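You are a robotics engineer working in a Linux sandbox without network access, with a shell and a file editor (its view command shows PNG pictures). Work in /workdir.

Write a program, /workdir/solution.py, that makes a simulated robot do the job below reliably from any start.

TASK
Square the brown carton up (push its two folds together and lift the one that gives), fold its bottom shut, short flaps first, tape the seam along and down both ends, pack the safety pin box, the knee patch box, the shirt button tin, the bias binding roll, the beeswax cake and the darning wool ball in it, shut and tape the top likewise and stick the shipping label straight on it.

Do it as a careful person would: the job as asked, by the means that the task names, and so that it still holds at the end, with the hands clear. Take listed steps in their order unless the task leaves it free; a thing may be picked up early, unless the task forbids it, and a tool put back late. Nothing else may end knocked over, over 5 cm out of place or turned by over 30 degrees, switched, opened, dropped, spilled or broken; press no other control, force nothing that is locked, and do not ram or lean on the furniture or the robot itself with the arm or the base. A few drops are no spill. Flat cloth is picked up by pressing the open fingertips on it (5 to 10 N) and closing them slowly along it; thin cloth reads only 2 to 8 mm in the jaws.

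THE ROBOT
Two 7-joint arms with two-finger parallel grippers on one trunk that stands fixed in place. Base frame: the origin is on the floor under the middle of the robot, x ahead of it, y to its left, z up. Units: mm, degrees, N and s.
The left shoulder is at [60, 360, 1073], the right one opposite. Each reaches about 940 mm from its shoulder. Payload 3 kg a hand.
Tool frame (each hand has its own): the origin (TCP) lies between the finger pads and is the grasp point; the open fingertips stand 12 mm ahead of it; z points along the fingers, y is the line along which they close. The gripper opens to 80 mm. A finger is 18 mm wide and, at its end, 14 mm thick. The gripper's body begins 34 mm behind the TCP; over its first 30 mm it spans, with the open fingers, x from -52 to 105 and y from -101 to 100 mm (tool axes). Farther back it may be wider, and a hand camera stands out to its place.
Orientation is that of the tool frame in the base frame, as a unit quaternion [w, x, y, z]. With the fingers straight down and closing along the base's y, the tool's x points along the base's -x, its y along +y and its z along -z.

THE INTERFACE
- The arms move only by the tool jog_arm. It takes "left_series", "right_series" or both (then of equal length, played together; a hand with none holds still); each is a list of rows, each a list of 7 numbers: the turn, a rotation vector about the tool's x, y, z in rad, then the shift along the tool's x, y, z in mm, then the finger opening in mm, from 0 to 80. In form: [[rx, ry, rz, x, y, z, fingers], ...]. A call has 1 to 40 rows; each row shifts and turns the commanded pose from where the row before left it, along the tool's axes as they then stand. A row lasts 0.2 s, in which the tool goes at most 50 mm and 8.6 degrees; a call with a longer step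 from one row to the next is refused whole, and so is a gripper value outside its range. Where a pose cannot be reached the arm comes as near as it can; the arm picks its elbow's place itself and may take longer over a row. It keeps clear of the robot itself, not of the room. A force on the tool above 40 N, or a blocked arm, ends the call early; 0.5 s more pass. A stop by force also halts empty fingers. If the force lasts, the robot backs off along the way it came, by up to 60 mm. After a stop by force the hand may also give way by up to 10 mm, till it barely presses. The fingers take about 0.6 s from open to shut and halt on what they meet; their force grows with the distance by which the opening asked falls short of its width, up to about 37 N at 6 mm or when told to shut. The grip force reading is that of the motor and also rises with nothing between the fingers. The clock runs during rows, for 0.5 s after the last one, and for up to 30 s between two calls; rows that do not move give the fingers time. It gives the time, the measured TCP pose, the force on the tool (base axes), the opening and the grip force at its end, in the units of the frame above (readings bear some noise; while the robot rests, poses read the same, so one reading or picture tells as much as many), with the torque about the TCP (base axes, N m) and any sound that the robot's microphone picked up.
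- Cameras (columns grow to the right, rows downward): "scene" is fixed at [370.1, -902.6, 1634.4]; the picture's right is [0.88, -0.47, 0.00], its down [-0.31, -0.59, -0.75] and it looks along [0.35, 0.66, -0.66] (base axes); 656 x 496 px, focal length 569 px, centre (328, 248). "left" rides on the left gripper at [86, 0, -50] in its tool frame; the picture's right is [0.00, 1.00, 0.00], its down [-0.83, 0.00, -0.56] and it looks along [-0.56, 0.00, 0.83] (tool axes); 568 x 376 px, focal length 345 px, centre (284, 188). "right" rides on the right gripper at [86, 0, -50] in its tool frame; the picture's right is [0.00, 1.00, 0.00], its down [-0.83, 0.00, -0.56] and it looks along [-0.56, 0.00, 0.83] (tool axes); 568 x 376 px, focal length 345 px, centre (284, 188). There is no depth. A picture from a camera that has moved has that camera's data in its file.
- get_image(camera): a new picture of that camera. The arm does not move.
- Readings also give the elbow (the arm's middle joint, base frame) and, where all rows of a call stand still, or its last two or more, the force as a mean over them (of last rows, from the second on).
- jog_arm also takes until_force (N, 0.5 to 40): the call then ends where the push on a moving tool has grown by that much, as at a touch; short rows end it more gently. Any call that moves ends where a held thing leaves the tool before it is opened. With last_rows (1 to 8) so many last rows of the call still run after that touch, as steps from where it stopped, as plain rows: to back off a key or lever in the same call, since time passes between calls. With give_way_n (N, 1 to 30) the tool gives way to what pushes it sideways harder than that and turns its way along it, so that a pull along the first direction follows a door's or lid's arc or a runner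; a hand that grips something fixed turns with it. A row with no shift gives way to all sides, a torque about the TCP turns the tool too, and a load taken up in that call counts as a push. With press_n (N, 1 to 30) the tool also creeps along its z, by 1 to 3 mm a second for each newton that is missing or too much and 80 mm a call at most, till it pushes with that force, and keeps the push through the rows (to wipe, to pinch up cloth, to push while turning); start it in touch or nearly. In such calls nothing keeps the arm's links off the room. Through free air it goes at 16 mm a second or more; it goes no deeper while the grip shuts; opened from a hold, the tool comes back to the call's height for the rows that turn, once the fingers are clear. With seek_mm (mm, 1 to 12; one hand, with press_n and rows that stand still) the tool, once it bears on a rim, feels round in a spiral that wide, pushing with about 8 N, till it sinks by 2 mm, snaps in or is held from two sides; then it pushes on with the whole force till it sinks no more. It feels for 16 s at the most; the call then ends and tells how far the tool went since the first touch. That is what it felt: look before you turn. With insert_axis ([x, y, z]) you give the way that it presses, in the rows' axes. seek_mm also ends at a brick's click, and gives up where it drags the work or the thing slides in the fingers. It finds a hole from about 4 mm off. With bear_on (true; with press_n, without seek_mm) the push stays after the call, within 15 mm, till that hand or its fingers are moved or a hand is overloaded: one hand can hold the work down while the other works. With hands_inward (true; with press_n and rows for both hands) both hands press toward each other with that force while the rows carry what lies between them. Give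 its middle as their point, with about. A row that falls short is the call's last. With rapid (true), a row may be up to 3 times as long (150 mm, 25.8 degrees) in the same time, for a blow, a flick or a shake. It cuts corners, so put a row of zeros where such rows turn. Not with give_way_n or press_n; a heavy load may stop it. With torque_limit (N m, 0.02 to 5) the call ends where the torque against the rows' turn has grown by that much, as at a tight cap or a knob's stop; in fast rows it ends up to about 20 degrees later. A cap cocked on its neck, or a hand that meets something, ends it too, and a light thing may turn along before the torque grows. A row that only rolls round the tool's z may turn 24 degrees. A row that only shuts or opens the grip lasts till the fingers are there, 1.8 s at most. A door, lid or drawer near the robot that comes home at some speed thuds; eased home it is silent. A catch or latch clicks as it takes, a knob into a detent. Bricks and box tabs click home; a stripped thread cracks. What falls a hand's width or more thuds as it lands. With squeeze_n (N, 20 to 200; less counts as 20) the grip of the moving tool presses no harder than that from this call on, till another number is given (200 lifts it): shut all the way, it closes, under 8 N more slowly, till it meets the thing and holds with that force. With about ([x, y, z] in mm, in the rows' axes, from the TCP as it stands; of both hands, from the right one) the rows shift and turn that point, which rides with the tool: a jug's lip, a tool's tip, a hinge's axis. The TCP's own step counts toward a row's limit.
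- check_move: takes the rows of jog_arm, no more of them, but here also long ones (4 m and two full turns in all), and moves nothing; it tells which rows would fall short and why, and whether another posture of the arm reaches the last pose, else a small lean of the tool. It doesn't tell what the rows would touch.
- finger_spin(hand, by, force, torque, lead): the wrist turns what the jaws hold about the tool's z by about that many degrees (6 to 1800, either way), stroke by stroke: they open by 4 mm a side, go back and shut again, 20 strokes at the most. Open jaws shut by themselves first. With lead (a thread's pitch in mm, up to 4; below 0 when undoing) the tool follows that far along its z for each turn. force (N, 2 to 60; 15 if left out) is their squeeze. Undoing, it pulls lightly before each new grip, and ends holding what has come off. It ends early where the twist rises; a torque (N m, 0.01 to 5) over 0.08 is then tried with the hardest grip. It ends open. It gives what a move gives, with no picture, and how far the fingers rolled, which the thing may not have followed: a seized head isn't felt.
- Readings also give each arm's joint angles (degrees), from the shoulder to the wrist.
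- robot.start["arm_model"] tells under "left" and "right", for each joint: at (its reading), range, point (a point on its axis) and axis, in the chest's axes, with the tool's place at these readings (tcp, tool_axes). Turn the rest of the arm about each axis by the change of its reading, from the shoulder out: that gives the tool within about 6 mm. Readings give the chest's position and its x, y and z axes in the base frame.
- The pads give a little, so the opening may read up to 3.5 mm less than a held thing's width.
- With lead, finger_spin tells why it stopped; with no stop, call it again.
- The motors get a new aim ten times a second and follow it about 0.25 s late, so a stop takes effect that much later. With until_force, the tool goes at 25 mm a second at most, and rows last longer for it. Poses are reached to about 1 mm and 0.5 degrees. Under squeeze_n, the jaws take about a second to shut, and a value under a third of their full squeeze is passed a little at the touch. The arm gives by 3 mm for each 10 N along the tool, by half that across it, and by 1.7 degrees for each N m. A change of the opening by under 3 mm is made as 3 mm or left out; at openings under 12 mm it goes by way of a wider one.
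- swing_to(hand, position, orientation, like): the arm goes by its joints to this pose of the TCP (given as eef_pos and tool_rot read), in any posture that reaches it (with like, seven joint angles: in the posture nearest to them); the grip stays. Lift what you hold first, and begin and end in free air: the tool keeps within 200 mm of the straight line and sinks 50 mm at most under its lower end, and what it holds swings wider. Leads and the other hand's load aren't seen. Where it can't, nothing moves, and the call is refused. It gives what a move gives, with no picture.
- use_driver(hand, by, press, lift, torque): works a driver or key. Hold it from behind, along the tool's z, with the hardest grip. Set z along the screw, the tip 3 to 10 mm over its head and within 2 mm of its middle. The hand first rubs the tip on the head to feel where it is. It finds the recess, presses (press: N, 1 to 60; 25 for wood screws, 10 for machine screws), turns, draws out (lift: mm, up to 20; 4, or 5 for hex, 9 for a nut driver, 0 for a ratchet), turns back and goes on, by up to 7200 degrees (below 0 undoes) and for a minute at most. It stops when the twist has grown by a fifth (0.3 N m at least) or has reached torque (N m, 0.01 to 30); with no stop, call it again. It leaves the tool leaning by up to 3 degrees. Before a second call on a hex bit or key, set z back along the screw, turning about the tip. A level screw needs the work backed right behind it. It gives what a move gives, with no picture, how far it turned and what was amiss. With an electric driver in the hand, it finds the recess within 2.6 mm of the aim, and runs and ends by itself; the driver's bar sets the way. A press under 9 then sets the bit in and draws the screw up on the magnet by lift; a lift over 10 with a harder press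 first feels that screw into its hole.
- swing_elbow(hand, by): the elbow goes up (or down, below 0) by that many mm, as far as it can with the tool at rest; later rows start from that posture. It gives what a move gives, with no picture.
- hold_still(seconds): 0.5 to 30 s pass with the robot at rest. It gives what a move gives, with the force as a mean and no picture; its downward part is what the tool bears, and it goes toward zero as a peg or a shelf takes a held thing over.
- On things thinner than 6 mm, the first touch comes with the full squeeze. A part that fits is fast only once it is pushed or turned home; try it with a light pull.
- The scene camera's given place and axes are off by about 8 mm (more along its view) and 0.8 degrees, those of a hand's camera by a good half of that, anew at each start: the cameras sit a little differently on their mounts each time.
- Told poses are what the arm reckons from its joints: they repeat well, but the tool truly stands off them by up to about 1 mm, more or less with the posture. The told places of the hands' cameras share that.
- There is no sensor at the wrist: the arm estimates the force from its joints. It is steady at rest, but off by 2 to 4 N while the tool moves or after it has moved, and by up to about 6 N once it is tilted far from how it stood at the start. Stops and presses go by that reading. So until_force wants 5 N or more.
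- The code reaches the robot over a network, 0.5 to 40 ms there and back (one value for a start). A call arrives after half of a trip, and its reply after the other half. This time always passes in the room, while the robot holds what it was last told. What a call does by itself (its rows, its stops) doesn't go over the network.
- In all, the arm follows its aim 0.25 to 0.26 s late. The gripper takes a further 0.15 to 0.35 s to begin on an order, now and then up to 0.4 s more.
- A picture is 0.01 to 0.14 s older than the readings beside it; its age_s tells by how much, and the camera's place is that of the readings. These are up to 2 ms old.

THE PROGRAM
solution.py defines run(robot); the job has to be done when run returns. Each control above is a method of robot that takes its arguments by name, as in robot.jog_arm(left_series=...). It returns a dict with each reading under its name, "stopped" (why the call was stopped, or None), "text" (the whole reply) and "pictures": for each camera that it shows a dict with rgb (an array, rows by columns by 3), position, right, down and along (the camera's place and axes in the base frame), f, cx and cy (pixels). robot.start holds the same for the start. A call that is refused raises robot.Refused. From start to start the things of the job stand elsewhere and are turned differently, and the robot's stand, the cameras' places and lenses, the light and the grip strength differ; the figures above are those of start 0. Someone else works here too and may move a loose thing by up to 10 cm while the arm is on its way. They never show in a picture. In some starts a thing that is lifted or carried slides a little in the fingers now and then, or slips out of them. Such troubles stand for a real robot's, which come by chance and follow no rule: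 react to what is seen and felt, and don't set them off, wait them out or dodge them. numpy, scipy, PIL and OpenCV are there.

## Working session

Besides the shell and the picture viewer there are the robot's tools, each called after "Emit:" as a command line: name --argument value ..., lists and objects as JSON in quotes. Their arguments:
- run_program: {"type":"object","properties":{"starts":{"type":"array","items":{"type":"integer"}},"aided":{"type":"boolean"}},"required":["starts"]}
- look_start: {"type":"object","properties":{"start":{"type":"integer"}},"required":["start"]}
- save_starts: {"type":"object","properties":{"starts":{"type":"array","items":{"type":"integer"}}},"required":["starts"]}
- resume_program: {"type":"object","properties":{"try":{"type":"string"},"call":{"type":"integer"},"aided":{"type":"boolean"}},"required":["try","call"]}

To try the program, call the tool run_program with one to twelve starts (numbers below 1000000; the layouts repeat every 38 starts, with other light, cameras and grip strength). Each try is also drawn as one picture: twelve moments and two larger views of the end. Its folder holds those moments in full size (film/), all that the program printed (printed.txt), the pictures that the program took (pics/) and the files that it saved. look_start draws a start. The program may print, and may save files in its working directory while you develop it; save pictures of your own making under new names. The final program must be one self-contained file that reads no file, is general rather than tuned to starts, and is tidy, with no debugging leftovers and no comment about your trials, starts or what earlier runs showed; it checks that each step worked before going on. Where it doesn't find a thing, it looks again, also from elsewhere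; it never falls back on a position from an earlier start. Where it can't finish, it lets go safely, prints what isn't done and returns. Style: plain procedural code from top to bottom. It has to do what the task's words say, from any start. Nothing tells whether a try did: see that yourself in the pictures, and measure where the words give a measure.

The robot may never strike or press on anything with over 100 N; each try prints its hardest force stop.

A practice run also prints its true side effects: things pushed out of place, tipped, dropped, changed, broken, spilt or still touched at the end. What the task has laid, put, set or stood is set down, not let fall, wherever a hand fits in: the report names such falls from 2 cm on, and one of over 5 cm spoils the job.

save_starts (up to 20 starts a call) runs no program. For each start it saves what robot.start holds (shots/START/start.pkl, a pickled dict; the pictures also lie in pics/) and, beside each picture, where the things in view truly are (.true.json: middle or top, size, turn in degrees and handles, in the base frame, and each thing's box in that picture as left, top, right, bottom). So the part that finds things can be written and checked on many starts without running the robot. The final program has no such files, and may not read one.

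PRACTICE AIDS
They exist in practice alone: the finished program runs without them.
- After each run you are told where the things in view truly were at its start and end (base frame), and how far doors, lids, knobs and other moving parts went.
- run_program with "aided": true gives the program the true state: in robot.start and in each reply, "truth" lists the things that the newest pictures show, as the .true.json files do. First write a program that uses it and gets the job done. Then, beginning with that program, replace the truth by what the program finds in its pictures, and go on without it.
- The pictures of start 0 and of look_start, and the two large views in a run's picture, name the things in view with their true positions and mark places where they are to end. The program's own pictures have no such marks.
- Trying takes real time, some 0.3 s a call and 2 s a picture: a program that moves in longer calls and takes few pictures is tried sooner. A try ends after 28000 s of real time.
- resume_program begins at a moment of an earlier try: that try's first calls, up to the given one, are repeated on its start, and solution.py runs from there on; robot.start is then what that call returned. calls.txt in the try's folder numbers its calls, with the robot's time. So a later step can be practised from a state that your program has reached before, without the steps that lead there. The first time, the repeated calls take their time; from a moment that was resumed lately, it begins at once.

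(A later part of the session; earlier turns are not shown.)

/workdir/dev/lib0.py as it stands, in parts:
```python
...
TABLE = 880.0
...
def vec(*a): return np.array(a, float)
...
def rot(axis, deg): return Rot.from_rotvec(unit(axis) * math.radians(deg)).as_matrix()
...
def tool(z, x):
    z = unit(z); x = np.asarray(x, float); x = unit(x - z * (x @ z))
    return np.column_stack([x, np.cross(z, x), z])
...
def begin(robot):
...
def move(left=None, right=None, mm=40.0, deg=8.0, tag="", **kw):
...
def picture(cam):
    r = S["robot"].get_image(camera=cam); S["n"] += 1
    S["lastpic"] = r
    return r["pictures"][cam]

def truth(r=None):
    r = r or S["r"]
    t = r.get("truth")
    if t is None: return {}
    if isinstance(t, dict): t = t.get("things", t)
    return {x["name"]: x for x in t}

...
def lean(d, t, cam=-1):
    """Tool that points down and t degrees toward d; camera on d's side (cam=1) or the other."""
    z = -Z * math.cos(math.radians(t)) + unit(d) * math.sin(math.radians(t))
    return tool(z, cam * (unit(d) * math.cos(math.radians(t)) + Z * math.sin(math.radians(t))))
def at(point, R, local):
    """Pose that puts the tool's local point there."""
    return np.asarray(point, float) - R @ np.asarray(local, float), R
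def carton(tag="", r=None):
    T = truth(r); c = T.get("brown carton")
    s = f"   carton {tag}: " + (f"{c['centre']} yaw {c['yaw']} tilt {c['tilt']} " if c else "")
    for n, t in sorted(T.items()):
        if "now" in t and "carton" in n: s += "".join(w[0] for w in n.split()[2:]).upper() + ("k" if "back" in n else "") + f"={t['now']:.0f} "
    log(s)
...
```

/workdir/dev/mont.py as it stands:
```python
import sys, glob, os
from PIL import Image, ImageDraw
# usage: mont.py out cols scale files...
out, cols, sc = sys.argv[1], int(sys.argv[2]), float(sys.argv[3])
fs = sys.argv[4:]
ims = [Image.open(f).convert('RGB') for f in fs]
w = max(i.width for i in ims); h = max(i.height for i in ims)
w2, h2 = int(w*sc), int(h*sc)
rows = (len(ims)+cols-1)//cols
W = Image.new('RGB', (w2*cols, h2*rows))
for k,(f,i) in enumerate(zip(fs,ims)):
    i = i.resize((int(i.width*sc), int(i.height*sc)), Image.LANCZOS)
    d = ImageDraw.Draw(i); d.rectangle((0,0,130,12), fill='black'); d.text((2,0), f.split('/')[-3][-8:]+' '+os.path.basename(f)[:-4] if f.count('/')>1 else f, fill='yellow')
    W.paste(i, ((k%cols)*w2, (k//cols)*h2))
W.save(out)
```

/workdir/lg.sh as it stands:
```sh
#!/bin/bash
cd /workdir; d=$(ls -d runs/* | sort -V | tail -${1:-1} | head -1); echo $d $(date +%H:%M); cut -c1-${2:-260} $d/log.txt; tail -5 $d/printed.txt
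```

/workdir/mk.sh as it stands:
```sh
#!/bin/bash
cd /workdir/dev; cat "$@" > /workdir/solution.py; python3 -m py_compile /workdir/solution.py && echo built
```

```bash
/workdir/lg.sh | sed 's/[A-Z]*F[k]*=-*0 //g' | tail -n +11
```

```text
[11]  t=14 |l 581,157,895.2 e=0.7/0.2 F=-0.2,4.2,-0.4 g=40.0 |r 788,-129,994.7 e=2.4/0.1 F=1.3,-2.7,-3.0 g=40.0
   carton : [653.0, 57.0, 885.0] yaw -54.0 tilt 1 BWk=136 LW=44 RW=44 
[12]  t=18 |l 581,157,895.1 e=0.7/0.1 F=-0.3,3.9,-0.8 g=40.0 |r 741,-63,1041.4 e=3.6/0.4 F=-0.4,-3.0,2.9 g=40.0
   carton : [654.0, 56.0, 885.0] yaw -54.0 tilt 2 BWk=100 LW=80 RW=80 
[13]  t=19 |l 581,157,895.1 e=0.7/0.1 F=-0.4,4.4,-1.1 g=40.0 |r 741,-64,1040.6 e=5.7/0.3 F=0.6,-3.2,5.6 g=40.0
   carton : [654.0, 56.0, 885.0] yaw -54.0 tilt 2 BWk=100 LW=80 RW=80 
[14]  t=19 |l 581,157,895.1 e=0.7/0.1 F=-0.4,4.5,-1.1 g=40.0 |r 741,-64,1039.7 e=6.9/0.3 F=0.5,-3.4,6.3 g=40.0
   carton : [654.0, 56.0, 885.0] yaw -54.0 tilt 2 BWk=100 LW=80 RW=80 
[15]  t=20 |l 581,157,895.1 e=0.8/0.1 F=-0.5,4.4,-1.1 g=40.0 |r 741,-64,1039.4 e=8.5/0.2 F=2.0,-3.6,10.1 g=40.0
   carton : [654.0, 56.0, 885.0] yaw -54.0 tilt 2 BWk=100 LW=80 RW=80 
[16]  t=23 |l 529,228,945.6 e=0.9/0.2 F=1.9,2.4,0.3 g=40.0 |r 725,-40,1033.6 e=0.5/0.4 F=-0.5,0.6,-1.1 g=40.0
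   carton : [616.0, 109.0, 882.0] yaw -54.0 tilt 0 BWk=150 LW=30 RW=30 
[18]  t=27 |l 450,203,982.0 e=0.5/0.3 F=0.6,2.2,-1.2 g=0.0 |r 725,-40,1033.8 e=0.6/0.2 F=-1.5,0.4,-2.8 g=40.0
   carton : [616.0, 109.0, 882.0] yaw -54.0 tilt 0 BWk=150 LW=30 RW=30 
[20]  t=29 |l 461,187,982.0 e=55.8/0.4 F=1.3,2.3,-0.8 g=0.0 |r 725,-41,1033.8 e=0.5/0.2 F=-1.6,0.4,-2.6 g=40.0 <left hand out of reach, approached as far as the arm can: row 3 (row 3: the arm would meet the robot's body; short by 10.0 mm and 0.0 degrees)>
   carton : [616.0, 109.0, 882.0] yaw -54.0 tilt 0 BWk=150 LW=30 RW=30 
[21]  t=29 |l 461,187,981.9 e=76.8/0.4 F=1.3,2.3,-0.8 g=0.0 |r 725,-41,1033.8 e=0.5/0.2 F=-1.4,0.3,-2.8 g=40.0 <left hand out of reach, approached as far as the arm can: row 1 (row 1: the arm would meet the robot's body; short by 9.0 mm and 0.0 degrees)>
   carton : [616.0, 109.0, 882.0] yaw -54.0 tilt 0 BWk=150 LW=30 RW=30 
[23]  t=30 |l 461,187,981.9 e=80.5/0.4 F=1.3,2.4,-0.8 g=0.0 |r 725,-41,1033.8 e=0.5/0.2 F=-1.6,0.2,-2.7 g=40.0 <left hand out of reach, approached as far as the arm can: row 1 (row 1: the arm would meet the robot's body; short by 10.0 mm and 0.0 degrees)>
   carton : [616.0, 109.0, 882.0] yaw -54.0 tilt 0 BWk=150 LW=30 RW=30 
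[25]  t=37 |l 461,187,981.9 e=0.1/0.0 F=1.1,2.4,-0.8 g=0.0 |r 703,-11,1070.1 e=0.6/0.2 F=-0.4,1.4,-3.4 g=40.0
   carton right off: [616.0, 109.0, 882.0] yaw -54.0 tilt 0 BWk=150 LW=30 RW=30 
[26]  t=38 |l 461,187,981.9 e=51.5/0.0 F=1.1,2.4,-0.8 g=0.0 |r 703,-11,1070.0 e=0.7/0.4 F=-0.5,1.4,-3.3 g=40.0 <left hand out of reach, approached as far as the arm can: row 1 (row 1: the arm would meet the robot's body; short by 7.0 mm and 0.0 degrees)>
   carton left off: [616.0, 109.0, 882.0] yaw -54.0 tilt 0 BWk=150 LW=30 RW=30 
[27] wait t=43 |l 461,187,981.9 e=0.0/0.0 F=0.9,2.4,-0.9 g=0.0 |r 703,-11,1070.0 e=0.7/0.2 F=-0.5,1.3,-3.4 g=40.0
   carton : [616.0, 109.0, 882.0] yaw -54.0 tilt 0 BWk=150 LW=30 RW=30 
```

```bash
cd /workdir/dev && cat > e9.py <<'EOF'
def run(robot):
    begin(robot)
    c = vec(655, 56, TABLE); u = rot(Z, -54) @ X; w = np.cross(Z, u)
    tip = vec(-9, 0, 12); g = 40
    RL, RR = lean(u, 8), lean(-u, -6)
    L = lambda s, z, R=RL: (*at(c + u * s + Z * z, R, tip), g)
    Rr = lambda s, z, R=RR: (*at(c + u * s + Z * z, R, tip), g)
    move(left=[L(-125, 40)], right=[Rr(275, 40)])
    picture("scene"); picture("left"); picture("right")
    move(left=[L(-120, 2.8)], right=[Rr(270, .5)], mm=20)
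    move(left=[L(-107.5, 2.8)], right=[Rr(257.5, .5)], mm=3)
    move(right=[Rr(257.5, 10.5)], mm=3)
    move(left=[L(-101, 2.8)], right=[Rr(250, 10.5)], mm=2); carton()
    def arc(a, d, t=6, dz=0): return (*at(c + u * (111 + 150 * math.cos(math.radians(a)) - d) + Z * (5.5 + 150 * math.sin(math.radians(a)) + dz), lean(-u, -t), vec(-9, 0, 0.5)), g)
    move(left=[L(-108, 2.8)], right=[arc(10, 6), arc(15, 3)], mm=4)
    move(left=[L(-110, 2.8)], right=[arc(20, 1), arc(25, 0), arc(30, 0)], mm=8); carton()
    move(left=[L(-111, 9, lean(u, 28))], right=[arc(35, 0), arc(40, 0), arc(45, 0)], mm=8); carton()
    move(right=[arc(a, 0) for a in range(50, 91, 5)], mm=8); carton()
    move(right=[arc(a, 0, 6, -2) for a in range(85, 59, -5)], mm=8); carton()
    move(right=[arc(a, 0, 6, -2) for a in range(55, 39, -5)], mm=8); carton()
    move(right=[arc(40, -10, 6, -2), arc(40, -30, 6, -2)], mm=4); carton()
    move(left=[L(-130, 30, lean(u, 28)), L(-200, 250, lean(u, 10))], right=[arc(40, -40, 0, 100)]); carton()
    T = truth(); c = np.array(T["brown carton"]["centre"]); c[2] = TABLE; a = math.radians(T["brown carton left wall"]["now"])
    P = c + u * 75 * math.cos(a) + Z * (5.2 + 150 * math.sin(a)) - w * 109
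    def G(t): return tool(w * math.cos(math.radians(t)) - Z * math.sin(math.radians(t)), u)
    move(right=[(P - w * 50 + Z * 120, G(70), 60), (P - w * 45 + Z * 20, G(32), 60)])
    move(right=[(P + Z * 3, G(32), 60)], mm=10); carton()
    picture("scene")
    move(right=[(None, None, 0)], squeeze_n=25); carton()
    end = c + u * 75 * math.cos(a) + Z * 232 + w * 30
    move(right=[(P + Z * 60 + w * 10, G(45)), (P + Z * 130 + w * 50, G(70)), (end + Z * 20, G(95))], mm=15, deg=4); carton()
    picture("scene")
    move(right=[(end - Z * 1, G(95))], mm=5); carton()
    picture("scene")
    move(right=[(None, None, 30)]); carton()
    move(right=[(end + Z * 100, G(90))]); carton()
    picture("scene"); picture("right")
EOF
/workdir/mk.sh lib0.py e9.py
```

```text
built
```

Emit:
run_program --starts '[8]' --aided true

```text
start 8: the program ran to its end; ended at 47 s after 28 calls; force stops 0; side effects: none; picture: runs/013_start8/film.png
truly, at the start (base frame, mm): brown carton middle [655.0, 56.0, 882.0], turned -54.0 degrees; safety pin box middle [681.0, 374.0, 896.0], turned -27.0 degrees; brown carton inside top [623.0, 33.0, 958.0], turned -54.0 degrees; knee patch box middle [760.0, 327.0, 898.0], turned -35.0 degrees; shirt button tin middle [839.0, 280.0, 897.0], turned -27.0 degrees; bias binding roll middle [728.0, 453.0, 899.0], turned -35.0 degrees; beeswax cake middle [807.0, 406.0, 896.0], turned -27.0 degrees; darning wool ball middle [886.0, 359.0, 901.0], turned -35.0 degrees; shipping label middle [669.0, -505.0, 955.0], turned -89.0 degrees; brown carton back bottom flap middle [675.0, -115.0, 891.0], turned to 0.0 degrees (shut 90.0, open 0.0); brown carton front bottom flap middle [587.0, 7.0, 882.0], turned to 0.0 degrees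 (shut 90.0, open 0.0); brown carton left bottom flap middle [570.0, 37.0, 888.0], turned to 0.0 degrees (shut 90.0, open 0.0); brown carton back wall middle [743.0, -65.0, 891.0], turned to 178.0 degrees (shut 90.0, open 0.0); brown carton left wall middle [635.0, 84.0, 888.0], turned to 2.0 degrees (shut 90.0, open 0.0); teal tape gun middle [729.0, -338.0, 909.0], turned 7.0 degrees; brown carton back top flap middle [811.0, -16.0, 891.0], turned to 0.0 degrees (shut 90.0, open 0.0)
truly, at the end (base frame, mm): brown carton middle [596.0, 25.0, 1001.0], turned -54.0 degrees; safety pin box middle [681.0, 374.0, 896.0], turned -27.0 degrees; brown carton inside top [658.0, 70.0, 1041.0], turned -54.0 degrees; knee patch box middle [760.0, 327.0, 898.0], turned -35.0 degrees; shirt button tin middle [839.0, 280.0, 897.0], turned -27.0 degrees; bias binding roll middle [728.0, 453.0, 899.0], turned -35.0 degrees; beeswax cake middle [807.0, 406.0, 896.0], turned -27.0 degrees; darning wool ball middle [886.0, 359.0, 901.0], turned -35.0 degrees; shipping label middle [669.0, -505.0, 955.0], turned -89.0 degrees; brown carton back bottom flap middle [739.0, -28.0, 1085.0], turned to -1.4 degrees (shut 90.0, open 0.0); brown carton left wall middle [603.0, 89.0, 1001.0], turned to 32.1 degrees (shut 90.0, open 0.0); brown carton left top flap middle [603.0, 90.0, 922.0], turned to -1.4 degrees (shut 90.0, open 0.0); brown carton front bottom flap middle [596.0, 25.0, 1085.0], turned to -0.0 degrees (shut 90.0, open 0.0); brown carton right bottom flap middle [731.0, -92.0, 1081.0], turned to -0.0 degrees (shut 90.0, open 0.0); brown carton left bottom flap middle [603.0, 89.0, 1081.0], turned to 0.0 degrees (shut 90.0, open 0.0); brown carton back wall middle [738.0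, -28.0, 1001.0], turned to 147.9 degrees (shut 90.0, open 0.0)
truly, parts that move: brown carton back bottom flap turns from 90 (shut) to 0 (open) degrees: 0 at the start, -8.9 to 0 on the way, -1.4 at the end; brown carton front bottom flap turns from 90 (shut) to 0 (open) degrees: 0 at the start, 0 to 0 on the way, -0 at the end; brown carton left bottom flap turns from 90 (shut) to 0 (open) degrees: 0 at the start, 0 to 0 on the way, 0 at the end; brown carton back wall turns from 90 (shut) to 0 (open) degrees: 178 at the start, 78.2 to 178 on the way, 147.9 at the end; brown carton left wall turns from 90 (shut) to 0 (open) degrees: 2 at the start, 2 to 101.8 on the way, 32.1 at the end; brown carton back top flap turns from 90 (shut) to 0 (open) degrees: 0 at the start, -0.3 to 0 on the way, -0.3 at the end; brown carton left top flap turns from 90 (shut) to 0 (open) degrees: 0 at the start, -1.4 to 0 on the way, -1.4 at the end; brown carton right wall turns from 90 (shut) to 0 (open) degrees: 2 at the start, 2 to 101.8 on the way, 32.1 at the end
```

```bash
/workdir/lg.sh | sed 's/[A-Z]*F[k]*=-*0 //g' | tail -n +12; cd /workdir; d=$(ls -d runs/* | sort -V | tail -1); python3 dev/mont.py /tmp/a.png 3 0.9 $(ls $d/pics/*.png | tail -5)
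```

```text
   carton : [654.0, 57.0, 884.0] yaw -54.0 tilt 1 BWk=135 LW=45 RW=45 
[12]  t=18 |l 582,157,895.4 e=0.3/0.4 F=-1.3,3.6,-1.5 g=40.0 |r 726,-42,1037.4 e=1.4/0.3 F=1.1,-3.0,-0.4 g=40.0
   carton : [672.0, 34.0, 883.0] yaw -54.0 tilt 0 BWk=78 LW=102 RW=102 
[13]  t=21 |l 582,156,895.7 e=0.5/0.2 F=0.0,1.9,0.9 g=40.0 |r 769,-102,1015.6 e=1.0/0.2 F=-0.6,-0.3,-1.8 g=40.0
   carton : [655.0, 55.0, 882.0] yaw -54.0 tilt 0 BWk=119 LW=61 RW=61 
[14]  t=24 |l 582,156,895.6 e=0.5/0.2 F=0.5,1.6,-0.2 g=40.0 |r 793,-134,981.9 e=0.7/0.2 F=-0.6,0.8,-1.4 g=40.0
   carton : [654.0, 57.0, 882.0] yaw -54.0 tilt 0 BWk=140 LW=40 RW=40 
[15]  t=26 |l 582,156,895.6 e=0.5/0.2 F=0.6,1.5,-0.2 g=40.0 |r 810,-158,982.0 e=1.2/0.2 F=-1.2,0.1,-2.7 g=40.0
   carton : [654.0, 57.0, 882.0] yaw -54.0 tilt 0 BWk=142 LW=38 RW=38 
[16]  t=27 |l 557,190,990.9 e=155.9/11.8 F=0.6,2.2,0.1 g=40.0 |r 815,-166,1068.0 e=14.5/0.8 F=-0.3,-0.3,-2.5 g=40.0 <right hand out of reach, approached as far as the arm can: row 3 (row 3: the arm is stretched; short by 14.0 mm and 1.0 degrees)>
   carton : [654.0, 57.0, 882.0] yaw -54.0 tilt 0 BWk=142 LW=38 RW=38 
[17]  t=31 |l 557,190,991.3 e=0.7/0.2 F=0.4,2.3,0.4 g=40.0 |r 562,-82,1035.0 e=37.3/13.7 F=0.3,0.8,-1.2 g=60.0 <right hand out of reach, approached as far as the arm can: row 11 (row 11: the arm can't take that pose from this posture; short by 16.0 mm and 6.0 
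[18]  t=35 |l 557,190,991.4 e=0.6/0.2 F=-0.4,1.4,0.2 g=40.0 |r 600,-55,980.5 e=0.4/0.3 F=0.9,1.8,-1.3 g=60.0
   carton : [654.0, 57.0, 882.0] yaw -54.0 tilt 0 BWk=142 LW=38 RW=38 
[20]  t=38 |l 557,190,991.3 e=0.7/0.2 F=-0.2,1.5,0.2 g=40.0 |r 600,-55,980.5 e=0.3/0.5 F=1.8,1.2,-0.5 g=4.2
   carton : [625.0, 73.0, 919.0] yaw -55.0 tilt 19 BBFk=-9 BWk=174 LW=6 RW=6 
[21]  t=42 |l 558,190,991.2 e=1.0/0.2 F=0.7,1.4,0.9 g=40.0 |r 704,20,1128.6 e=11.4/2.9 F=0.1,-0.8,-3.2 g=3.2 <right hand out of reach, approached as far as the arm can: row 18 (row 18: the arm is stretched; short by 11.0 mm and 3.0 degrees)>
   carton : [595.0, 25.0, 1018.0] yaw -54.0 tilt 90 BBFk=-2 BWk=148 LTF=-1 LW=32 
[23]  t=44 |l 557,190,991.3 e=0.8/0.2 F=1.1,0.9,0.1 g=40.0 |r 705,21,1110.7 e=9.6/3.1 F=1.1,0.7,3.0 g=3.2
   carton : [596.0, 26.0, 1002.0] yaw -54.0 tilt 90 BBFk=-2 BWk=148 FTF=2 LTF=-1 LW=32 RW=32 
[25]  t=45 |l 557,190,991.2 e=0.8/0.2 F=0.8,1.0,0.2 g=40.0 |r 705,21,1110.7 e=9.7/3.1 F=1.3,0.3,-1.3 g=30.2
   carton : [596.0, 25.0, 1001.0] yaw -54.0 tilt 90 BBFk=-1 BWk=148 FTF=2 LTF=-1 LW=32 RW=32 
[26]  t=47 |l 557,190,991.2 e=0.7/0.2 F=0.5,1.3,0.1 g=40.0 |r 702,19,1164.5 e=49.5/0.8 F=-0.2,0.3,-1.2 g=30.2 <right hand out of reach, approached as far as the arm can: row 2 (row 2: the arm is stretched; short by 10.0 mm and 0.0 degrees)>
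   carton : [596.0, 25.0, 1001.0] yaw -54.0 tilt 90 BBFk=-1 BWk=148 FTF=2 LTF=-1 LW=32 RW=32 
```

View /tmp/a.png

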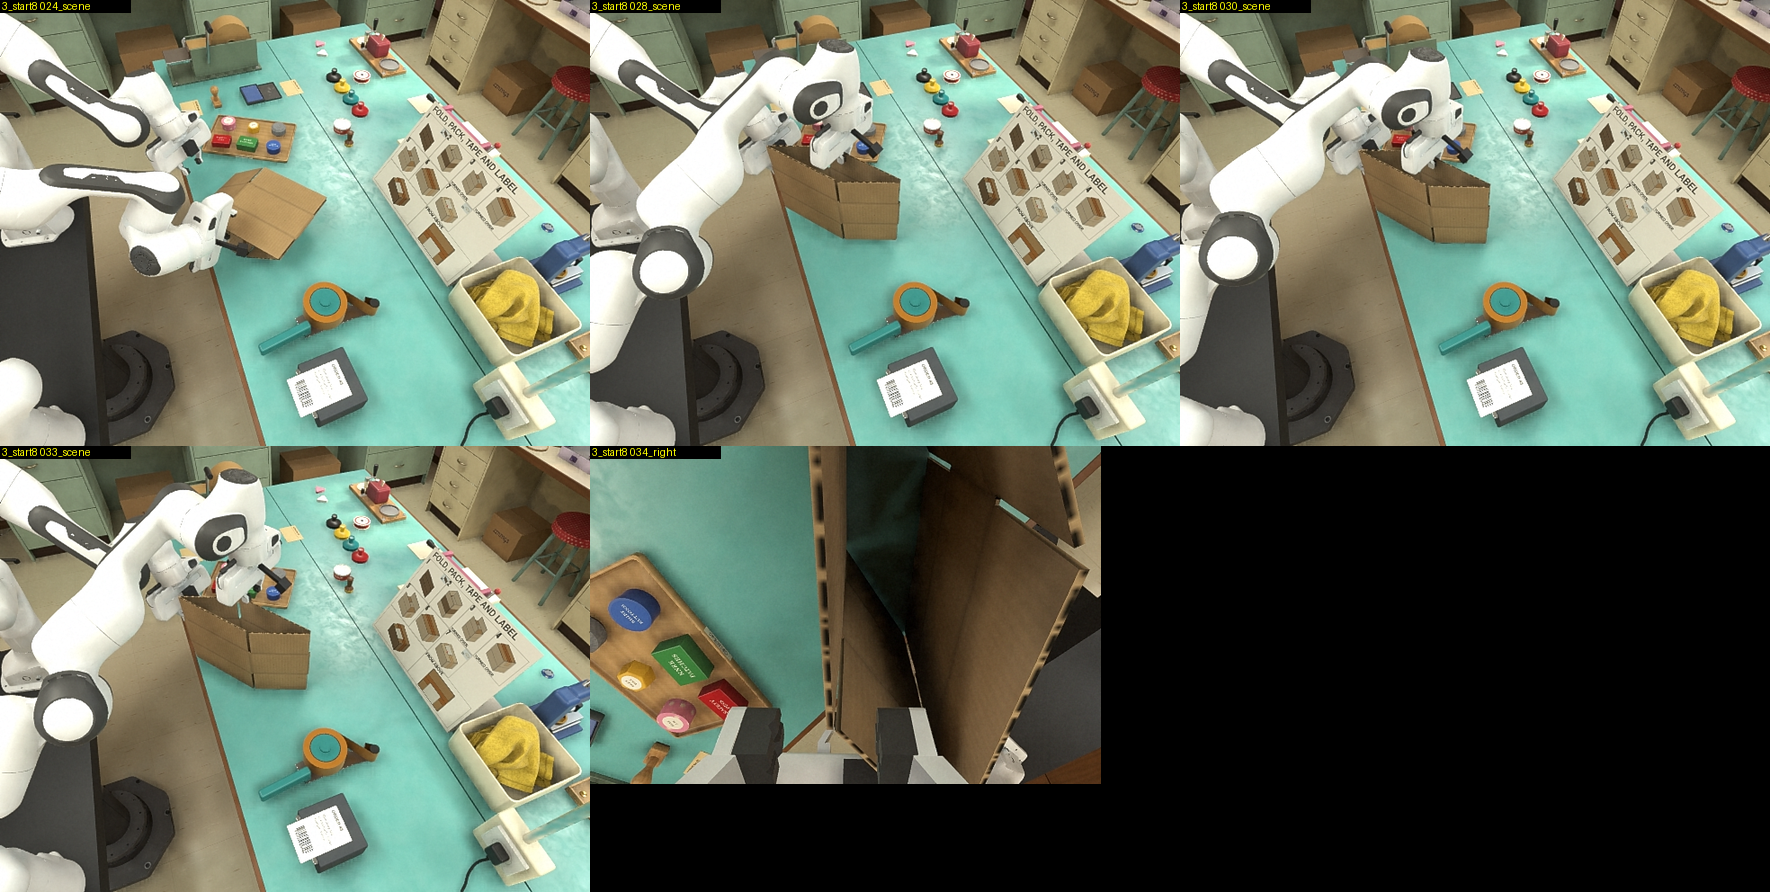

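```bash
cd /workdir; ls; ls dev runs; cat dev/lib0.py; cat dev/e9.py
```

```text
__pycache__
dev
lg.sh
mk.sh
pics
runs
shots
solution.py
start0
dev:
e1.py
e2.py
e3.py
e4.py
e5.py
e6.py
e7.py
e8.py
e9.py
kin.py
lib0.py
mont.py
vis.py

runs:
003_start2
004_start7
005_start2
006_start2
007_start8
008_start8
009_start8
010_start8
011_start8
012_start8
013_start8
import math, json, pickle
import numpy as np
import cv2
from scipy.spatial.transform import Rotation as Rot, Slerp

S = {}
RESUME = None
HANDS = ("left", "right")
CAM_AT = np.array([86.0, 0.0, -50.0])
CAM_AXES = np.array([[0, 1, 0], [-0.8265, 0, -0.5630], [-0.5630, 0, 0.8265]]).T
TABLE = 880.0
X, Y, Z = np.eye(3)

def vec(*a): return np.array(a, float)
def unit(v):
    v = np.asarray(v, float); return v / np.linalg.norm(v)
def rot(axis, deg): return Rot.from_rotvec(unit(axis) * math.radians(deg)).as_matrix()
def quat(R):
    q = Rot.from_matrix(R).as_quat(); return [float(q[3]), float(q[0]), float(q[1]), float(q[2])]
def mat(q): return Rot.from_quat([q[1], q[2], q[3], q[0]]).as_matrix()
def tool(z, x):
    z = unit(z); x = np.asarray(x, float); x = unit(x - z * (x @ z))
    return np.column_stack([x, np.cross(z, x), z])
DOWN = tool(-Z, -X)

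def begin(robot):
    S["robot"] = robot; S["r"] = robot.start
    S["grip"] = {h: 80.0 if robot.start[h + "_finger_gap"] > 75 else 0.0 for h in HANDS}
    S["cmd"] = {h: pose(h) for h in HANDS}
    S["n"] = 0
    if RESUME:
        st = pickle.load(open(f"/workdir/runs/{RESUME[0]}/states.pkl", "rb"))
        S["states"] = {k: v for k, v in st.items() if k <= RESUME[1]}
        S["n"] = RESUME[1]; S["cmd"], S["grip"], S["r"], S["mem"] = pickle.loads(st[max(S["states"])])
def keep():
    r = {k: v for k, v in S["r"].items() if k != "pictures"}
    S.setdefault("states", {})[S["n"]] = pickle.dumps((S["cmd"], S["grip"], r, S.setdefault("mem", {})))
    pickle.dump(S["states"], open("states.pkl", "wb"))
def pose(h):
    r = S["r"]; return np.array(r[h + "_eef_pos"], float), mat(r[h + "_tool_rot"])
def force(h): return np.array(S["r"][h + "_ft_force"], float)
def gap(h): return S["r"][h + "_finger_gap"]
def joints(h): return np.array(S["r"][h + "_joint angles"], float)

def densify(start, grip, way, mm, deg):
    out = []; p0, R0 = start
    for w in way:
        p1 = p0 if w[0] is None else np.asarray(w[0], float)
        R1 = R0 if len(w) < 2 or w[1] is None else w[1]
        grip = grip if len(w) < 3 or w[2] is None else w[2]
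        rv = Rot.from_matrix(R0.T @ R1).as_rotvec()
        n = max(1, math.ceil(np.linalg.norm(p1 - p0) / mm - 1e-6), math.ceil(math.degrees(np.linalg.norm(rv)) / deg - 1e-6))
        for i in range(1, n + 1):
            out.append((p0 + (p1 - p0) * i / n, R0 @ Rot.from_rotvec(rv * i / n).as_matrix(), grip))
        p0, R0 = p1, R1
    return out

def to_rows(start, poses):
    rows = []; p0, R0 = start
    for p, R, g in poses:
        rows.append([float(v) for v in (*Rot.from_matrix(R0.T @ R).as_rotvec(), *(R0.T @ (p - p0)), g)])
        p0, R0 = p, R
    return rows

def report(tag=""):
    r = S["r"]
    s = f"[{S['n']}] {tag} t={r['time_s']:.0f}"
    for h in HANDS:
        p, R = pose(h); pc, Rc = S["cmd"][h]
        e = math.degrees(np.linalg.norm(Rot.from_matrix(R.T @ Rc).as_rotvec()))
        s += f" |{h[0]} {p[0]:.0f},{p[1]:.0f},{p[2]:.1f} e={np.linalg.norm(p-pc):.1f}/{e:.1f} F={force(h)[0]:.1f},{force(h)[1]:.1f},{force(h)[2]:.1f} g={gap(h)}"
    for l in r["text"].split("\n"):
        k = l.split(":")[0]
        if not (k.startswith(("left_", "right_", "chest", "time_s")) or "joints allow" in k): s += " <" + l[:170].split("; the commanded pose")[0] + ">"
    log(s)
def log(*a):
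    with open("log.txt", "a") as f: print(*a, file=f)

def move(left=None, right=None, mm=40.0, deg=8.0, tag="", **kw):
    ways = {h: w for h, w in (("left", left), ("right", right)) if w}
    paths = {h: densify(S["cmd"][h], S["grip"][h], w, mm, deg) for h, w in ways.items()}
    n = max(len(p) for p in paths.values())
    for h in paths: paths[h] += [paths[h][-1]] * (n - len(paths[h]))
    for i in range(0, n, 40):
        args = {h + "_series": to_rows(S["cmd"][h], paths[h][i:i + 40]) for h in paths}
        S["r"] = S["robot"].jog_arm(**args, **kw); S["n"] += 1
        for h in paths:
            p, R, g = paths[h][min(i + 39, n - 1)]
            S["cmd"][h] = (p, R); S["grip"][h] = g
        report(tag)
        if S["r"]["stopped"] or any(np.linalg.norm(pose(h)[0] - S["cmd"][h][0]) > 20 for h in paths):
            for h in paths: S["cmd"][h] = pose(h)
            break
    keep()
    return S["r"]

def swing(h, p, R, like=None):
    kw = {} if like is None else {"like": [float(v) for v in like]}
    S["r"] = S["robot"].swing_to(hand=h, position=[float(v) for v in p], orientation=quat(R), **kw); S["n"] += 1
    S["cmd"][h] = (np.asarray(p, float), R); report("swing"); keep()
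    return S["r"]

def picture(cam):
    r = S["robot"].get_image(camera=cam); S["n"] += 1
    S["lastpic"] = r
    return r["pictures"][cam]

def truth(r=None):
    r = r or S["r"]
    t = r.get("truth")
    if t is None: return {}
    if isinstance(t, dict): t = t.get("things", t)
    return {x["name"]: x for x in t}

def view_pose(eye, target, down_hint):
    a = unit(np.asarray(target, float) - eye); d = np.asarray(down_hint, float); d = unit(d - a * (d @ a))
    C = np.column_stack([np.cross(d, a), d, a])
    R = C @ CAM_AXES.T
    U, _, V = np.linalg.svd(R); R = U @ V
    return np.asarray(eye, float) - R @ CAM_AT, R

def lean(d, t, cam=-1):
    """Tool that points down and t degrees toward d; camera on d's side (cam=1) or the other."""
    z = -Z * math.cos(math.radians(t)) + unit(d) * math.sin(math.radians(t))
    return tool(z, cam * (unit(d) * math.cos(math.radians(t)) + Z * math.sin(math.radians(t))))
def at(point, R, local):
    """Pose that puts the tool's local point there."""
    return np.asarray(point, float) - R @ np.asarray(local, float), R
def carton(tag="", r=None):
    T = truth(r); c = T.get("brown carton")
    s = f"   carton {tag}: " + (f"{c['centre']} yaw {c['yaw']} tilt {c['tilt']} " if c else "")
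    for n, t in sorted(T.items()):
        if "now" in t and "carton" in n: s += "".join(w[0] for w in n.split()[2:]).upper() + ("k" if "back" in n else "") + f"={t['now']:.0f} "
    log(s)
def wait(s):
    S["r"] = S["robot"].hold_still(seconds=s); S["n"] += 1; report("wait"); keep()
def run(robot):
    begin(robot)
    c = vec(655, 56, TABLE); u = rot(Z, -54) @ X; w = np.cross(Z, u)
    tip = vec(-9, 0, 12); g = 40
    RL, RR = lean(u, 8), lean(-u, -6)
    L = lambda s, z, R=RL: (*at(c + u * s + Z * z, R, tip), g)
    Rr = lambda s, z, R=RR: (*at(c + u * s + Z * z, R, tip), g)
    move(left=[L(-125, 40)], right=[Rr(275, 40)])
    picture("scene"); picture("left"); picture("right")
    move(left=[L(-120, 2.8)], right=[Rr(270, .5)], mm=20)
    move(left=[L(-107.5, 2.8)], right=[Rr(257.5, .5)], mm=3)
    move(right=[Rr(257.5, 10.5)], mm=3)
    move(left=[L(-101, 2.8)], right=[Rr(250, 10.5)], mm=2); carton()
    def arc(a, d, t=6, dz=0): return (*at(c + u * (111 + 150 * math.cos(math.radians(a)) - d) + Z * (5.5 + 150 * math.sin(math.radians(a)) + dz), lean(-u, -t), vec(-9, 0, 0.5)), g)
    move(left=[L(-108, 2.8)], right=[arc(10, 6), arc(15, 3)], mm=4)
    move(left=[L(-110, 2.8)], right=[arc(20, 1), arc(25, 0), arc(30, 0)], mm=8); carton()
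    move(left=[L(-111, 9, lean(u, 28))], right=[arc(35, 0), arc(40, 0), arc(45, 0)], mm=8); carton()
    move(right=[arc(a, 0) for a in range(50, 91, 5)], mm=8); carton()
    move(right=[arc(a, 0, 6, -2) for a in range(85, 59, -5)], mm=8); carton()
    move(right=[arc(a, 0, 6, -2) for a in range(55, 39, -5)], mm=8); carton()
    move(right=[arc(40, -10, 6, -2), arc(40, -30, 6, -2)], mm=4); carton()
    move(left=[L(-130, 30, lean(u, 28)), L(-200, 250, lean(u, 10))], right=[arc(40, -40, 0, 100)]); carton()
    T = truth(); c = np.array(T["brown carton"]["centre"]); c[2] = TABLE; a = math.radians(T["brown carton left wall"]["now"])
    P = c + u * 75 * math.cos(a) + Z * (5.2 + 150 * math.sin(a)) - w * 109
    def G(t): return tool(w * math.cos(math.radians(t)) - Z * math.sin(math.radians(t)), u)
    move(right=[(P - w * 50 + Z * 120, G(70), 60), (P - w * 45 + Z * 20, G(32), 60)])
    move(right=[(P + Z * 3, G(32), 60)], mm=10); carton()
    picture("scene")
    move(right=[(None, None, 0)], squeeze_n=25); carton()
    end = c + u * 75 * math.cos(a) + Z * 232 + w * 30
    move(right=[(P + Z * 60 + w * 10, G(45)), (P + Z * 130 + w * 50, G(70)), (end + Z * 20, G(95))], mm=15, deg=4); carton()
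    picture("scene")
    move(right=[(end - Z * 1, G(95))], mm=5); carton()
    picture("scene")
    move(right=[(None, None, 30)]); carton()
    move(right=[(end + Z * 100, G(90))]); carton()
    picture("scene"); picture("right")
```

```bash
cd /workdir; cat dev/kin.py; cat dev/vis.py; cat mk.sh lg.sh; cat dev/mont.py
```

```text
import math, pickle
import numpy as np
from scipy.spatial.transform import Rotation as Rot
_st = pickle.load(open('/workdir/shots/0/start.pkl','rb'))
MODEL = _st['arm_model']; CHEST = np.array([0,0,1073.0])
M = {h: {k: np.array(v, float) for k, v in MODEL[h].items()} for h in MODEL}
for h in M:
    M[h]['axis'] /= np.linalg.norm(M[h]['axis'], axis=1)[:, None]
    a = M[h]['axis']
    M[h]['K'] = np.array([[[0,-v[2],v[1]],[v[2],0,-v[0]],[-v[1],v[0],0]] for v in a])
    M[h]['KK'] = M[h]['K'] @ M[h]['K']
def fk(h, q):
    m = M[h]; d = np.radians(q - m['at'])
    Rs = np.eye(3) + np.sin(d)[:,None,None]*m['K'] + (1-np.cos(d))[:,None,None]*m['KK']
    R = np.eye(3); t = CHEST.copy(); P = np.empty((7,3)); A = np.empty((7,3))
    for i in range(7):
        P[i] = R @ m['point'][i] + t; A[i] = R @ m['axis'][i]
        R = R @ Rs[i]; t = P[i] - R @ m['point'][i]
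    return R @ m['tcp'] + t, R @ m['tool_axes'].T, P, A
def rotvec(E):
    v = np.array([E[2,1]-E[1,2], E[0,2]-E[2,0], E[1,0]-E[0,1]])/2
    s = np.linalg.norm(v); c = (np.trace(E)-1)/2
    if s < 1e-6: return v if c > 0 else Rot.from_matrix(E).as_rotvec()
    return v/s*math.atan2(s,c)
def ik(h, p, R, q0, iters=60, margin=3.0, centre=0.0):
    m = M[h]; lo = m['range'][:,0]+margin; hi = m['range'][:,1]-margin
    q = np.clip(np.array(q0,float), lo, hi); mid = (lo+hi)/2
    for it in range(iters):
        t, T, P, A = fk(h, q)
        e = np.r_[(p-t)/300, rotvec(R @ T.T)]
        n = np.linalg.norm(e)
        if n < 5e-4 and (centre == 0 or it > 15): break
        J = np.vstack([np.cross(A, t-P).T/300, A.T])
        if n > 0.4: e = e*0.4/n
        free = np.ones(7)
        for _ in range(2):
            Jf = J*free
            Ji = Jf.T @ np.linalg.inv(Jf @ Jf.T + 1e-3*np.eye(6))
            dq = Ji @ e
            if centre and it < iters - 8:
                g = -centre*free*((q-mid)/(hi-lo)*2)**5
                dq += g - Ji @ (Jf @ g)
            qn = q + np.degrees(dq)
            bad = ((qn < lo) & (q <= lo+1e-6)) | ((qn > hi) & (q >= hi-1e-6))
            if not bad.any(): break
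            free[bad] = 0
        q = np.clip(qn, lo, hi)
    t, T, P, A = fk(h, q)
    return q, np.linalg.norm(p-t), math.degrees(np.linalg.norm(rotvec(R @ T.T)))
HOME = {h: M[h]['at'].copy() for h in M}
def slack(h, q):
    r = M[h]['range']; return float(np.minimum(q-r[:,0], r[:,1]-q).min())
def ik_any(h, p, R, n=12, seed=0):
    rng = np.random.default_rng(seed); out = []
    r = M[h]['range']
    for i in range(n):
        q0 = HOME[h] if i == 0 else HOME[h] + rng.normal(0, 1, 7)*[50,30,60,30,70,40,90]
        q, e, a = ik(h, p, R, q0, centre=0.3)
        if e < 1 and a < 0.5: out.append(q)
    return out
if __name__ == '__main__':
    import time
    for h in M:
        print(h, fk(h, np.zeros(7))[2].round(0), fk(h, np.zeros(7))[3].round(2), fk(h, np.zeros(7))[0], fk(h, np.zeros(7))[1].round(2))
    t, T, P, A = fk('right', np.array([3.4, 53.0, 1.0, 24.5, 1.1, 126.9, 4.5])); print(t, Rot.from_matrix(T).as_quat(), P[3])
    t0=time.time(); print(ik('right', np.array([700,-100,900.]), np.diag([-1.,1,-1]), HOME['right']), time.time()-t0)
import json, numpy as np, cv2
from PIL import Image
def load(path):
    path = path[:-4] if path.endswith('.png') else path
    c = json.load(open(path + '.json')); c = {k: (np.array(v, float) if isinstance(v, list) else v) for k, v in c.items()}
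    c['rgb'] = np.array(Image.open(path + '.png').convert('RGB')); return c
def project(c, P):
    d = np.asarray(P, float) - c['position']; z = d @ c['along']
    return np.stack([c['cx'] + c['f'] * (d @ c['right']) / z, c['cy'] + c['f'] * (d @ c['down']) / z], -1)
def ray(c, u, v): return c['along'] + c['right'] * (u - c['cx']) / c['f'] + c['down'] * (v - c['cy']) / c['f']
def onz(c, u, v, z):
    r = ray(c, u, v); return c['position'] + r * (z - c['position'][2]) / r[2]
def rectify(c, o, e1, e2, n1, n2, res, grid=10):
    a, b = np.meshgrid(np.arange(int(n1/res)) * res, np.arange(int(n2/res)) * res)
    P = np.asarray(o, float) + a[..., None] * np.asarray(e1, float) + b[..., None] * np.asarray(e2, float)
    uv = project(c, P).astype(np.float32) - 0.5
    im = cv2.remap(c['rgb'], uv[..., 0], uv[..., 1], cv2.INTER_CUBIC)
    if grid:
        ov = im.copy()
        for k in np.arange(0, n1, grid): cv2.line(ov, (int(k/res), 0), (int(k/res), im.shape[0]), (255, 255, 0) if k % (5*grid) == 0 else (255, 255, 255), 1)
        for k in np.arange(0, n2, grid): cv2.line(ov, (0, int(k/res)), (im.shape[1], int(k/res)), (255, 255, 0) if k % (5*grid) == 0 else (255, 255, 255), 1)
        im = (0.7*im + 0.3*ov).astype(np.uint8)
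    return im
def save(im, path): Image.fromarray(im).save(path)
def tri(obs):
    A = np.zeros((3,3)); b = np.zeros(3)
    for c,u,v in obs:
        r = ray(c,u,v); r/=np.linalg.norm(r); M = np.eye(3)-np.outer(r,r); A+=M; b+=M@c['position']
    return np.linalg.solve(A,b)
#!/bin/bash
cd /workdir/dev; cat "$@" > /workdir/solution.py; python3 -m py_compile /workdir/solution.py && echo built
#!/bin/bash
cd /workdir; d=$(ls -d runs/* | sort -V | tail -${1:-1} | head -1); echo $d $(date +%H:%M); cut -c1-${2:-260} $d/log.txt; tail -5 $d/printed.txt
import sys, glob, os
from PIL import Image, ImageDraw
# usage: mont.py out cols scale files...
out, cols, sc = sys.argv[1], int(sys.argv[2]), float(sys.argv[3])
fs = sys.argv[4:]
ims = [Image.open(f).convert('RGB') for f in fs]
w = max(i.width for i in ims); h = max(i.height for i in ims)
w2, h2 = int(w*sc), int(h*sc)
rows = (len(ims)+cols-1)//cols
W = Image.new('RGB', (w2*cols, h2*rows))
for k,(f,i) in enumerate(zip(fs,ims)):
    i = i.resize((int(i.width*sc), int(i.height*sc)), Image.LANCZOS)
    d = ImageDraw.Draw(i); d.rectangle((0,0,130,12), fill='black'); d.text((2,0), f.split('/')[-3][-8:]+' '+os.path.basename(f)[:-4] if f.count('/')>1 else f, fill='yellow')
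    W.paste(i, ((k%cols)*w2, (k//cols)*h2))
W.save(out)
```

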